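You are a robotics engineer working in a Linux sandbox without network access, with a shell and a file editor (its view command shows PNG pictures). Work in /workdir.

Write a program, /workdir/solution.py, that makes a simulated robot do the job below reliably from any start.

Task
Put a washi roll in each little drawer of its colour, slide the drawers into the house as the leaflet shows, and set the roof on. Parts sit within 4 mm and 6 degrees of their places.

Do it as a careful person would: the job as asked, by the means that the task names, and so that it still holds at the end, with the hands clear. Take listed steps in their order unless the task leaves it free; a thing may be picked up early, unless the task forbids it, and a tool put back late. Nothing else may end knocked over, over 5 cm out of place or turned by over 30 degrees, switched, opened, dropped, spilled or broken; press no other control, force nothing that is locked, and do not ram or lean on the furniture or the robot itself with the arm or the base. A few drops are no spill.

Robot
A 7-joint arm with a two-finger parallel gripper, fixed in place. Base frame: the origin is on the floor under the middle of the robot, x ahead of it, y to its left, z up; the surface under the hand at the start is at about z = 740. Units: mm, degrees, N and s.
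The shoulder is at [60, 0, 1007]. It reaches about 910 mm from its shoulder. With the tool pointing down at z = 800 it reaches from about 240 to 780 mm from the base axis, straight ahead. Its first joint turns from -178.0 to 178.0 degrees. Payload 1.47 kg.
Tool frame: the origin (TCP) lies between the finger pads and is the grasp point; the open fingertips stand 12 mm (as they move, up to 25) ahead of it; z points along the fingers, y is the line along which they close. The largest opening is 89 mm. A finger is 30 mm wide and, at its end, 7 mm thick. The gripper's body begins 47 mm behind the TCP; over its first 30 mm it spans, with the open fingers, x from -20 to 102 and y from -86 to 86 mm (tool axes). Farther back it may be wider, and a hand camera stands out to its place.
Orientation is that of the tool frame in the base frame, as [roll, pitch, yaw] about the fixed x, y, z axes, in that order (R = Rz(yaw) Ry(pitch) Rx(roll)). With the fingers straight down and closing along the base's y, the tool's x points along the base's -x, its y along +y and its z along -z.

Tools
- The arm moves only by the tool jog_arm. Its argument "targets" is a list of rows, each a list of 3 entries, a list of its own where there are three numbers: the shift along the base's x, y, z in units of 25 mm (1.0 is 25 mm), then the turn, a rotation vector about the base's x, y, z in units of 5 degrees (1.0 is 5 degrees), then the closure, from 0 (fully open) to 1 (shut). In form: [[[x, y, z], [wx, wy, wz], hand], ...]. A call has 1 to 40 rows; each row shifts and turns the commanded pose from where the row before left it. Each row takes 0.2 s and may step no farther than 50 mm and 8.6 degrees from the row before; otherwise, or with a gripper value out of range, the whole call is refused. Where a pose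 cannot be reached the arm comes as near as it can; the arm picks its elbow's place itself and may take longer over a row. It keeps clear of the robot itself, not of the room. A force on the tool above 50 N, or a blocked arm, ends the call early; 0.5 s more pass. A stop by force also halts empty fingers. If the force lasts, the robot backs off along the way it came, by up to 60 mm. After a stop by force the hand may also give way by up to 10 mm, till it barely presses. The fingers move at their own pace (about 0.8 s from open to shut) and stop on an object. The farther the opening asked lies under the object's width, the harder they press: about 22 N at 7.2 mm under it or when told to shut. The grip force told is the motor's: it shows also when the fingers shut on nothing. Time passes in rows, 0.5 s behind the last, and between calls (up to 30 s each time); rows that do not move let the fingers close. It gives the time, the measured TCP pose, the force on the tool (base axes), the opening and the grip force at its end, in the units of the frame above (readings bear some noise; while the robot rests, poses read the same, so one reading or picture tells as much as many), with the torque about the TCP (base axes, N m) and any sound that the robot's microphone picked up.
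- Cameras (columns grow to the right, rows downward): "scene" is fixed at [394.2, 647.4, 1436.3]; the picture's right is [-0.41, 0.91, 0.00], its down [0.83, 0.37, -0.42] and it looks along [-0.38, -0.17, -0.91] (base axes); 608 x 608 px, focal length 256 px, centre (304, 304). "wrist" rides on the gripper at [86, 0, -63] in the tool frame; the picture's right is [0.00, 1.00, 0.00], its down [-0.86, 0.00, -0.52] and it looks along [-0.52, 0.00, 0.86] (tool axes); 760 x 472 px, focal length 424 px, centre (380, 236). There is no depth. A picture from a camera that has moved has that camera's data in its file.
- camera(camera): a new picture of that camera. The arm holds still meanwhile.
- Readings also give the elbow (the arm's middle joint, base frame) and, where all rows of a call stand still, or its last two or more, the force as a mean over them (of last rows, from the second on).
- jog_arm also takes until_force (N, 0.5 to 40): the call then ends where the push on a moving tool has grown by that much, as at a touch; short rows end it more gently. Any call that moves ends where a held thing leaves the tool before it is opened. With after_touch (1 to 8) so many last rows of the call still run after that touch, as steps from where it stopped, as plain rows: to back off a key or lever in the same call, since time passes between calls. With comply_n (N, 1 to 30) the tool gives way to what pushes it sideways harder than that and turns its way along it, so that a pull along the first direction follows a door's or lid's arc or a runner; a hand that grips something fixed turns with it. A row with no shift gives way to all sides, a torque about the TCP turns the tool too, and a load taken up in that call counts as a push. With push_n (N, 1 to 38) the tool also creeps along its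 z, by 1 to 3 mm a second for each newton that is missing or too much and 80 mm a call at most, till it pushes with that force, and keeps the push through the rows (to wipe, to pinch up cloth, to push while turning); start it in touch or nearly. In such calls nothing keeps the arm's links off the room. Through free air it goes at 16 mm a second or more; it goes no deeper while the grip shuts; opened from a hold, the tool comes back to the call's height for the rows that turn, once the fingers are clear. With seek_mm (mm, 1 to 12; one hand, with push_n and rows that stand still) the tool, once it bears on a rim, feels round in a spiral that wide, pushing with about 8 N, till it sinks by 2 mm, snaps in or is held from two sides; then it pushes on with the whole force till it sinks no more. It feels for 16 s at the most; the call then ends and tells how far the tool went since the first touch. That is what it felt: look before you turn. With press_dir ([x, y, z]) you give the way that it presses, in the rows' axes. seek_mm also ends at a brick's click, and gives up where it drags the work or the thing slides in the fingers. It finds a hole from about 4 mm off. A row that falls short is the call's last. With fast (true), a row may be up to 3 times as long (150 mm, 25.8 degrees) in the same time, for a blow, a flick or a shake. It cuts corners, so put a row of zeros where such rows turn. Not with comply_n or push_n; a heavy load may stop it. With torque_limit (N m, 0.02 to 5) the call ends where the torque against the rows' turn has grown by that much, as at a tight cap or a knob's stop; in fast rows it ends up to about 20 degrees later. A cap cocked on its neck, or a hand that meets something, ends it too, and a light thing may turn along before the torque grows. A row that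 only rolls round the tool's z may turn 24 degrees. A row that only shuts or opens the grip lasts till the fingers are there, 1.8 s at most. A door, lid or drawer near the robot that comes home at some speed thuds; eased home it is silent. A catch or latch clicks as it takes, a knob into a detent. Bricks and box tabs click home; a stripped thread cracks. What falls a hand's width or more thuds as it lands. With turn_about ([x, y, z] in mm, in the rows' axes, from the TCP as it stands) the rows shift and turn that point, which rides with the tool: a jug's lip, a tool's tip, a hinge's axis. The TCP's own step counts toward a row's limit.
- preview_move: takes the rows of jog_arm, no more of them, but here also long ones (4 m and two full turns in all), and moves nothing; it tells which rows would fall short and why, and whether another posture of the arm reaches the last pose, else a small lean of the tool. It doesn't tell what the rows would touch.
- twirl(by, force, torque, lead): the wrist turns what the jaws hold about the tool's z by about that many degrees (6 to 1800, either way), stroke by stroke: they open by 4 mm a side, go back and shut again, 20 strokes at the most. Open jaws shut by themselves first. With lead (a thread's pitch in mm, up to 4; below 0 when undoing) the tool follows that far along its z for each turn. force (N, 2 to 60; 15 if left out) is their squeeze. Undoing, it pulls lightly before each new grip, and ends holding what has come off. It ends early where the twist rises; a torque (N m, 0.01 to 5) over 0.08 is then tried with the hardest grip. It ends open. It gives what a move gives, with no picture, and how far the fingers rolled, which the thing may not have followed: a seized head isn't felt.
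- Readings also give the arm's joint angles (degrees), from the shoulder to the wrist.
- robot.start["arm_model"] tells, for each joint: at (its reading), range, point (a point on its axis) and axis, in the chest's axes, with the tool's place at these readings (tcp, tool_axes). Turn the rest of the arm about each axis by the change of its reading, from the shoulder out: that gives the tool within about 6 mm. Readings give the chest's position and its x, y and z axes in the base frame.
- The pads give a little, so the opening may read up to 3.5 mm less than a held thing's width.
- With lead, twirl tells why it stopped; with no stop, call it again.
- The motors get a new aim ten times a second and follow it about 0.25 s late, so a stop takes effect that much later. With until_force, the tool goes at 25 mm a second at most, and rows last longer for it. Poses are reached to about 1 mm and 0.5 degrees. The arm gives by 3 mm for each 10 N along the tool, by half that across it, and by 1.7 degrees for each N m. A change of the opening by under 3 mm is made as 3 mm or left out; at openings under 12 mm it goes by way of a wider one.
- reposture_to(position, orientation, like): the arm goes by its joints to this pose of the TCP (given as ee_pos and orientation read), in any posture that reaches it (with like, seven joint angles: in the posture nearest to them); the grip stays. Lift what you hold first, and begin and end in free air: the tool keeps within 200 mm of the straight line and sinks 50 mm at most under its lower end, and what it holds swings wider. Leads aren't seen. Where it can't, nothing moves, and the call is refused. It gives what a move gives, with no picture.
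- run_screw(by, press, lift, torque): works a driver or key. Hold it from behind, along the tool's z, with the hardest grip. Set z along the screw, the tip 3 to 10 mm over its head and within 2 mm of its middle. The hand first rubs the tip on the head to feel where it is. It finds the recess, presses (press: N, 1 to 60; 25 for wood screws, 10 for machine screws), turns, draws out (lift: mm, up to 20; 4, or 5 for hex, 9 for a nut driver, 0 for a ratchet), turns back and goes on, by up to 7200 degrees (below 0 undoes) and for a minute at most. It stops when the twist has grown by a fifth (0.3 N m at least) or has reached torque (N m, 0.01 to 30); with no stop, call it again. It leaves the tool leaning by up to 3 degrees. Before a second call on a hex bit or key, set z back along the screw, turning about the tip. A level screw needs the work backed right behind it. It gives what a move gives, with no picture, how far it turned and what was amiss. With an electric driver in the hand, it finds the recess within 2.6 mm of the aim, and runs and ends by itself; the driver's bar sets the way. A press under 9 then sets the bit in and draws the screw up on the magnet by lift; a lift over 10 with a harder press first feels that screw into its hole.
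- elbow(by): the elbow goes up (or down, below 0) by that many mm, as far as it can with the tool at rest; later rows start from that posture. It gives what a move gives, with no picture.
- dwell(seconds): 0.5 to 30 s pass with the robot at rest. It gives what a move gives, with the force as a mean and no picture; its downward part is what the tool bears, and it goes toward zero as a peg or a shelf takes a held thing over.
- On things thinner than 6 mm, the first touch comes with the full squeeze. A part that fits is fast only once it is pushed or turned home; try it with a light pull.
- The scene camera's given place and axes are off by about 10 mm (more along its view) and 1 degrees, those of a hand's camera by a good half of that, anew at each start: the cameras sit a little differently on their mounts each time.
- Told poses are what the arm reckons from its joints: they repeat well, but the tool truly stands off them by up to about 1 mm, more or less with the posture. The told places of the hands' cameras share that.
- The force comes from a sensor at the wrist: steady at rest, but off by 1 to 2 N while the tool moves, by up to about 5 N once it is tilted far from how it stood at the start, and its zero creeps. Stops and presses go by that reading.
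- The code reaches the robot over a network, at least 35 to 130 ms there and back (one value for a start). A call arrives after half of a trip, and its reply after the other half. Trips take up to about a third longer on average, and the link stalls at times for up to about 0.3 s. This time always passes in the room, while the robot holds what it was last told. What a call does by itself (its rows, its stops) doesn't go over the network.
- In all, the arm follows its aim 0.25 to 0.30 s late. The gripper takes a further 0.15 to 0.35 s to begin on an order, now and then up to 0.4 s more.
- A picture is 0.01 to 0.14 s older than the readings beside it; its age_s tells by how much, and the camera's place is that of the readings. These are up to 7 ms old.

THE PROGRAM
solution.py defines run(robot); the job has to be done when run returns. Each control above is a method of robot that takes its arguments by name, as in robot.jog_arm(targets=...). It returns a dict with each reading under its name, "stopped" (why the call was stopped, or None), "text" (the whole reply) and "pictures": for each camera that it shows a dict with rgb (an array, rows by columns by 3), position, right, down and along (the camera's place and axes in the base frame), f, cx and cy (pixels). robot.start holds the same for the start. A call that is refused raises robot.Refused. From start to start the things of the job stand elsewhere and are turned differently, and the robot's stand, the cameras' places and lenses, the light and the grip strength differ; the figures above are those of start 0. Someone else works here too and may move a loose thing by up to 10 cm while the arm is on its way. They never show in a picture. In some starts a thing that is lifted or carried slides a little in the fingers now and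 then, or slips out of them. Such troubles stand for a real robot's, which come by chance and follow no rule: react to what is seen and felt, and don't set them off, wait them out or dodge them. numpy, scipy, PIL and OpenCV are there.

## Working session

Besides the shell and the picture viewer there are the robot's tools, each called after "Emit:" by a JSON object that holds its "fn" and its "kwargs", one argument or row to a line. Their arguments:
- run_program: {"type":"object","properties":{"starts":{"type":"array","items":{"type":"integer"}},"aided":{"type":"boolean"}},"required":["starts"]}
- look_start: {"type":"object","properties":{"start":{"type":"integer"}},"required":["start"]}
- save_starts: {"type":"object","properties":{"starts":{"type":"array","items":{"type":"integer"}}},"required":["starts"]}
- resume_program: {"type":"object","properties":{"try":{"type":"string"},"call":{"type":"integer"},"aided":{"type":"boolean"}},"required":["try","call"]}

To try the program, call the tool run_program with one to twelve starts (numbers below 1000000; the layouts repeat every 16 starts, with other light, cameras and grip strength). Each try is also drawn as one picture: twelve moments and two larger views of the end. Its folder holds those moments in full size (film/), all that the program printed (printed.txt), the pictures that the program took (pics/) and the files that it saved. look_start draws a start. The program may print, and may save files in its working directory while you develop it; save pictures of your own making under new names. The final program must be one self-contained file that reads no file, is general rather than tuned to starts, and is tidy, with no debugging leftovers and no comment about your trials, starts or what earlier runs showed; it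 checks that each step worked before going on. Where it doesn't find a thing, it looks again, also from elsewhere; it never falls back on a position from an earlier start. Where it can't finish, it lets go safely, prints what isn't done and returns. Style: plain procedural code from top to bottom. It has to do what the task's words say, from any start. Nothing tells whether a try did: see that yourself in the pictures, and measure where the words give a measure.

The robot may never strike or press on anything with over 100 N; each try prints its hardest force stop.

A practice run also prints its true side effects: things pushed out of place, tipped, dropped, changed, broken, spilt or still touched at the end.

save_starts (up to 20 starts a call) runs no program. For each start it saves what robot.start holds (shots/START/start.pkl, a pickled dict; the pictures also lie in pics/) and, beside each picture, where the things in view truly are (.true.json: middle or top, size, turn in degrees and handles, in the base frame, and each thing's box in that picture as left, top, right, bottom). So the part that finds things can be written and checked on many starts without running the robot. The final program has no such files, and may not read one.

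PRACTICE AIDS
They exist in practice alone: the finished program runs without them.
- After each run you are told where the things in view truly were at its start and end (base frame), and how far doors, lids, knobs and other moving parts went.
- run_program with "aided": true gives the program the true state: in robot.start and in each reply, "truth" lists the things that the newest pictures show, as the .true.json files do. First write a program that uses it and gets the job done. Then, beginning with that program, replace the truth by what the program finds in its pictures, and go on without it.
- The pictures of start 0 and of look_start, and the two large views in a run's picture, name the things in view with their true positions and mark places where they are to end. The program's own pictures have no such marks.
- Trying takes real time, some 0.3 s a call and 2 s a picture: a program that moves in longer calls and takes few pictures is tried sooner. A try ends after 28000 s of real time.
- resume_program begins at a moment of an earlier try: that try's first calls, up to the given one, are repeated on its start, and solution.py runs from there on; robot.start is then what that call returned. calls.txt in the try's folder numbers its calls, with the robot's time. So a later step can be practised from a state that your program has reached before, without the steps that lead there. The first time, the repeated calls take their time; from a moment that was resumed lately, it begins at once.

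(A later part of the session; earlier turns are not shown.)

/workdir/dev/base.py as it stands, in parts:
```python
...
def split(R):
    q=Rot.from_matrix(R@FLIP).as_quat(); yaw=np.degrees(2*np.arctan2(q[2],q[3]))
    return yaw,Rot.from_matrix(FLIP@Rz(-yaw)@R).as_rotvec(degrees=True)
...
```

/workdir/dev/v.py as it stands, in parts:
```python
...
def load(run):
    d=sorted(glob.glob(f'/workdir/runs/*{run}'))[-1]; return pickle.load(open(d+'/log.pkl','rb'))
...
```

View /workdir/dev/t.png

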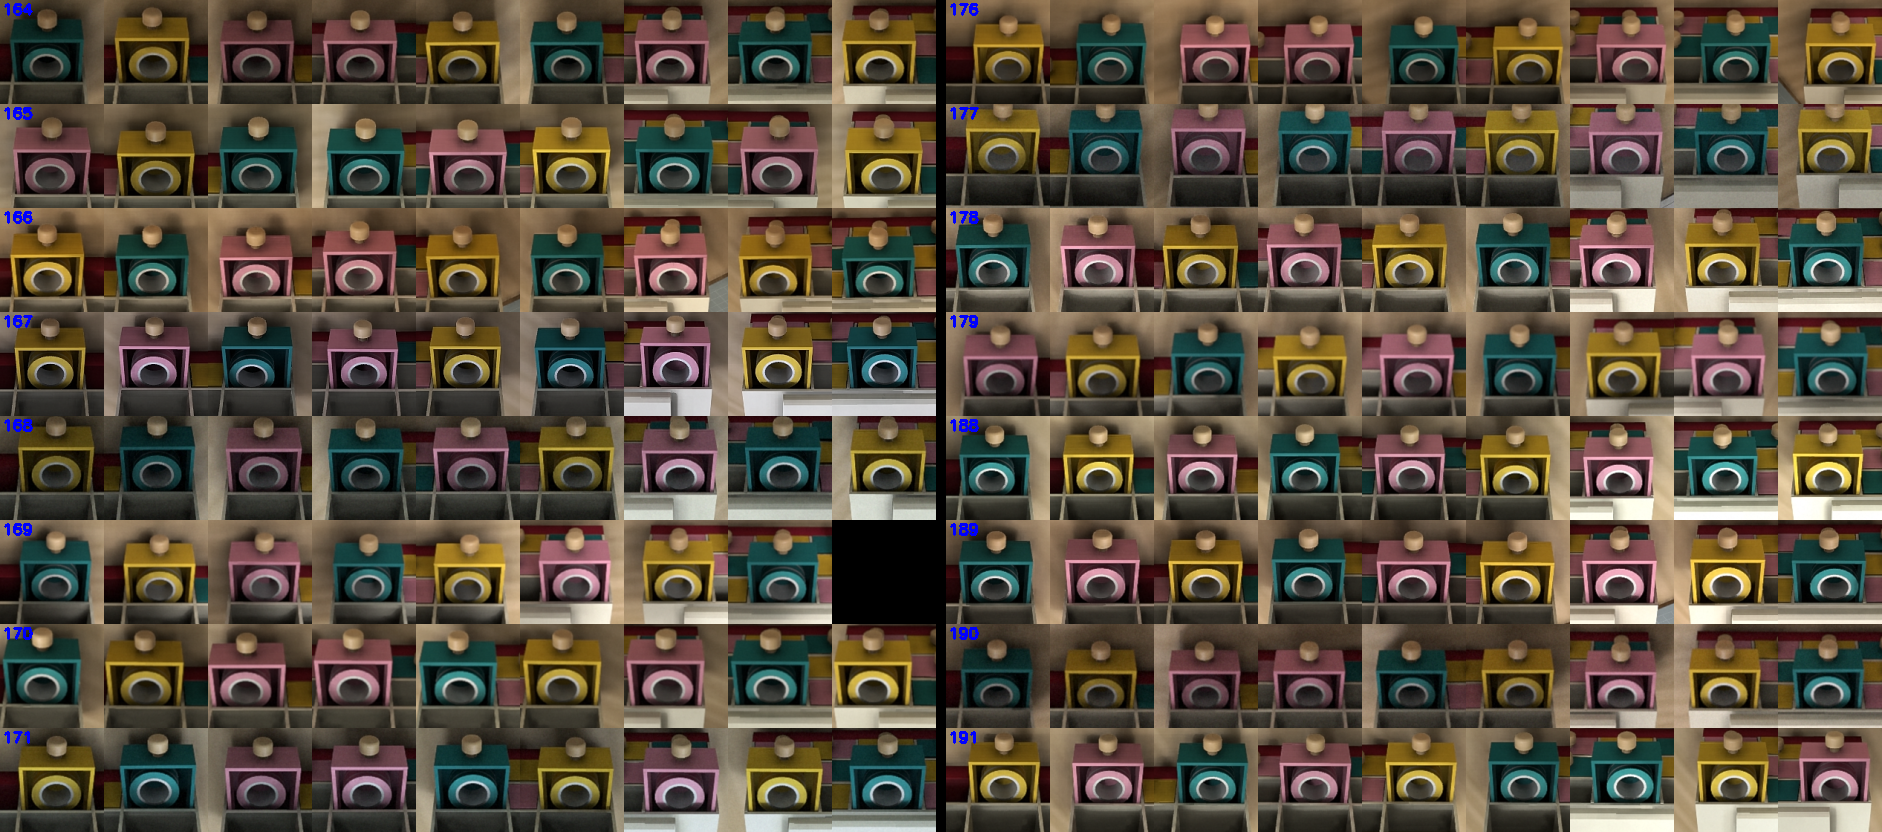

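```bash
cd /workdir/dev && python - <<'E'
import glob, json, cv2, numpy as np, re
d='/workdir/runs/052_start169'
C=[l.split() for l in open(d+'/calls.txt')]; pics=sorted(glob.glob(d+'/pics/*_wrist.png'),key=lambda p:int(p.split('/')[-1].split('_')[0])); cams=[i for i,c in enumerate(C) if c[-1]=='camera']; pics=pics[-len(cams):]
got=[]
for k in range(80,len(cams)-1):
    s=''.join(c[-1][0] for c in C[cams[k]+1:cams[k+1]]); j=json.load(open(pics[k][:-4]+'.json'))
    if re.match(r'jp.*jjjj',s) and j['position'][2]<1000: got.append(cv2.resize(cv2.imread(pics[k])[150:310,300:460],(128,128),interpolation=cv2.INTER_AREA))
print(len(got)); got=(got+[np.zeros((128,128,3),np.uint8)]*10)[:10]
cv2.imwrite('t.png',np.vstack([np.hstack(got),cv2.imread(d+'/film.png')[600:]]))
E
```

```text
8
```

View /workdir/dev/t.png

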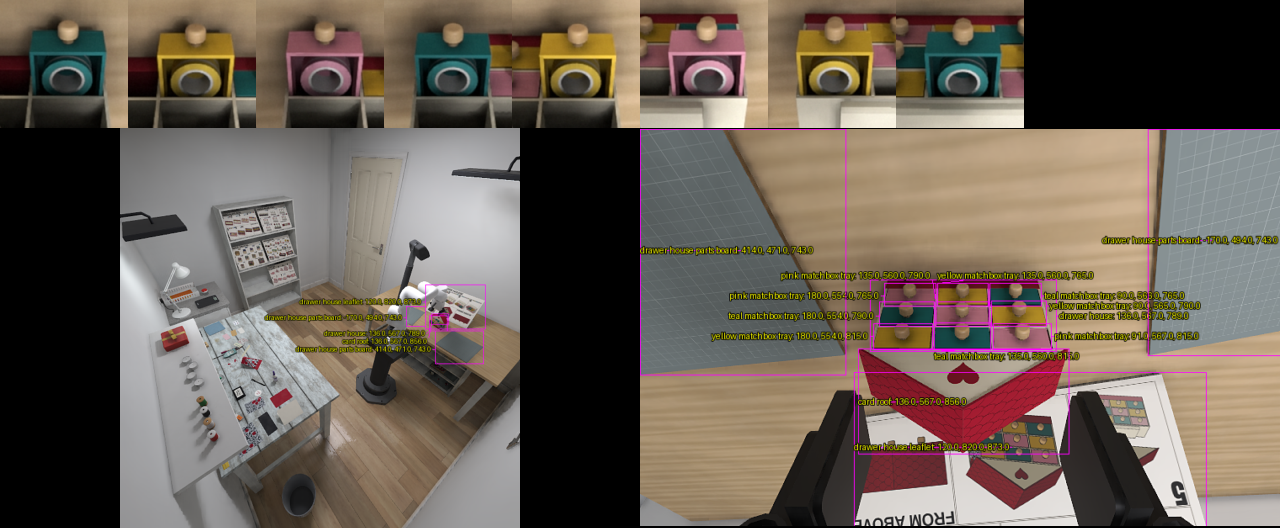

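```bash
cd /workdir/dev && python - <<'E'
import glob, json, cv2, numpy as np, re
d='/workdir/runs/052_start169'
C=[l.split() for l in open(d+'/calls.txt')]; pics=sorted(glob.glob(d+'/pics/*_wrist.png'),key=lambda p:int(p.split('/')[-1].split('_')[0])); cams=[i for i,c in enumerate(C) if c[-1]=='camera']; pics=pics[-len(cams):]
S=[''.join(c[-1][0] for c in C[cams[k]+1:cams[k+1]]) for k in range(len(cams)-1)]
hit=[k for k in range(70,len(S)) if re.match(r'jp.*jjjj',S[k])]; print(hit,np.diff(hit))
g=int(np.argmax(np.diff(hit))); ks=list(range(hit[g]+1,hit[g+1])); print([(k,S[k]) for k in ks])
ims=[]
for k in ks[:24]:
    im=cv2.resize(cv2.imread(pics[k])[130:472,200:560],(180,171),interpolation=cv2.INTER_AREA); cv2.putText(im,str(k),(2,14),0,0.5,(255,0,0),2); ims.append(im)
while len(ims)%8: ims.append(ims[0]*0)
cv2.imwrite('t.png',np.vstack([np.hstack(ims[i:i+8]) for i in range(0,len(ims),8)]))
E
```

```text
[86, 95, 104, 130, 139, 148, 157, 166] [ 9  9 26  9  9  9  9]
[(105, 'pjj'), (106, 'j'), (107, 'jjj'), (108, 'pj'), (109, 'jj'), (110, 'jjjjjjjpjj'), (111, 'jjj'), (112, 'pjj'), (113, 'j'), (114, 'jjj'), (115, 'pj'), (116, 'jj'), (117, 'jjjj'), (118, 'j'), (119, 'jjpj'), (120, 'jpjjjpj'), (121, 'pjjjjpj'), (122, 'pppppppjjj'), (123, 'j'), (124, 'jjj'), (125, 'pj'), (126, 'jj'), (127, 'jjj'), (128, 'j'), (129, 'jjpj')]
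```

View /workdir/dev/t.png

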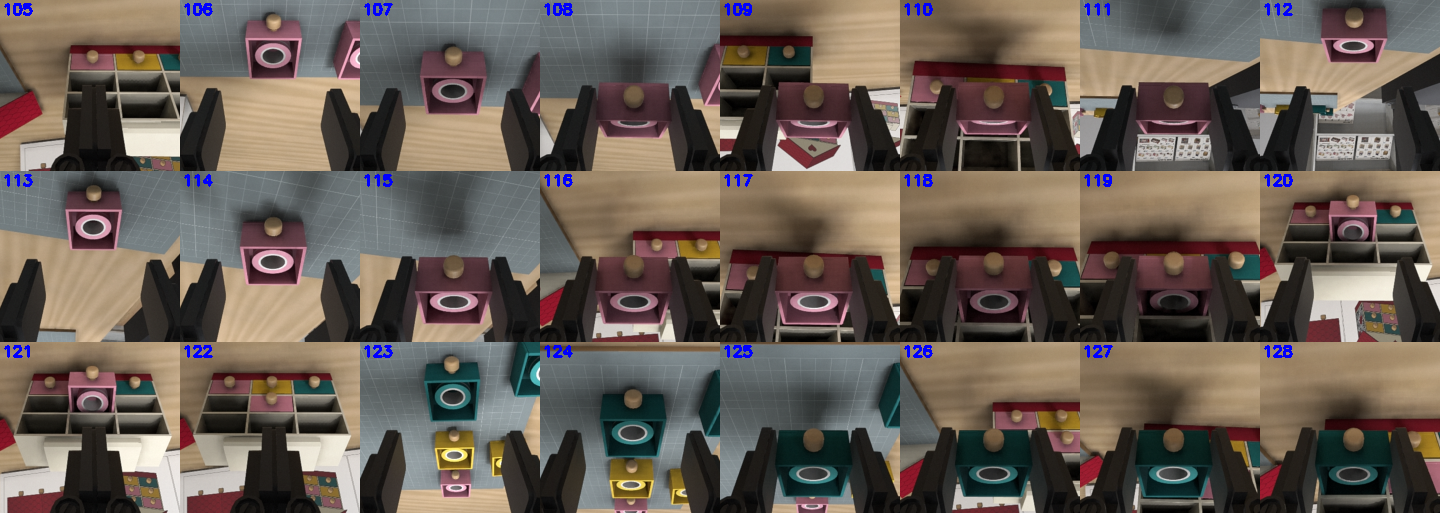

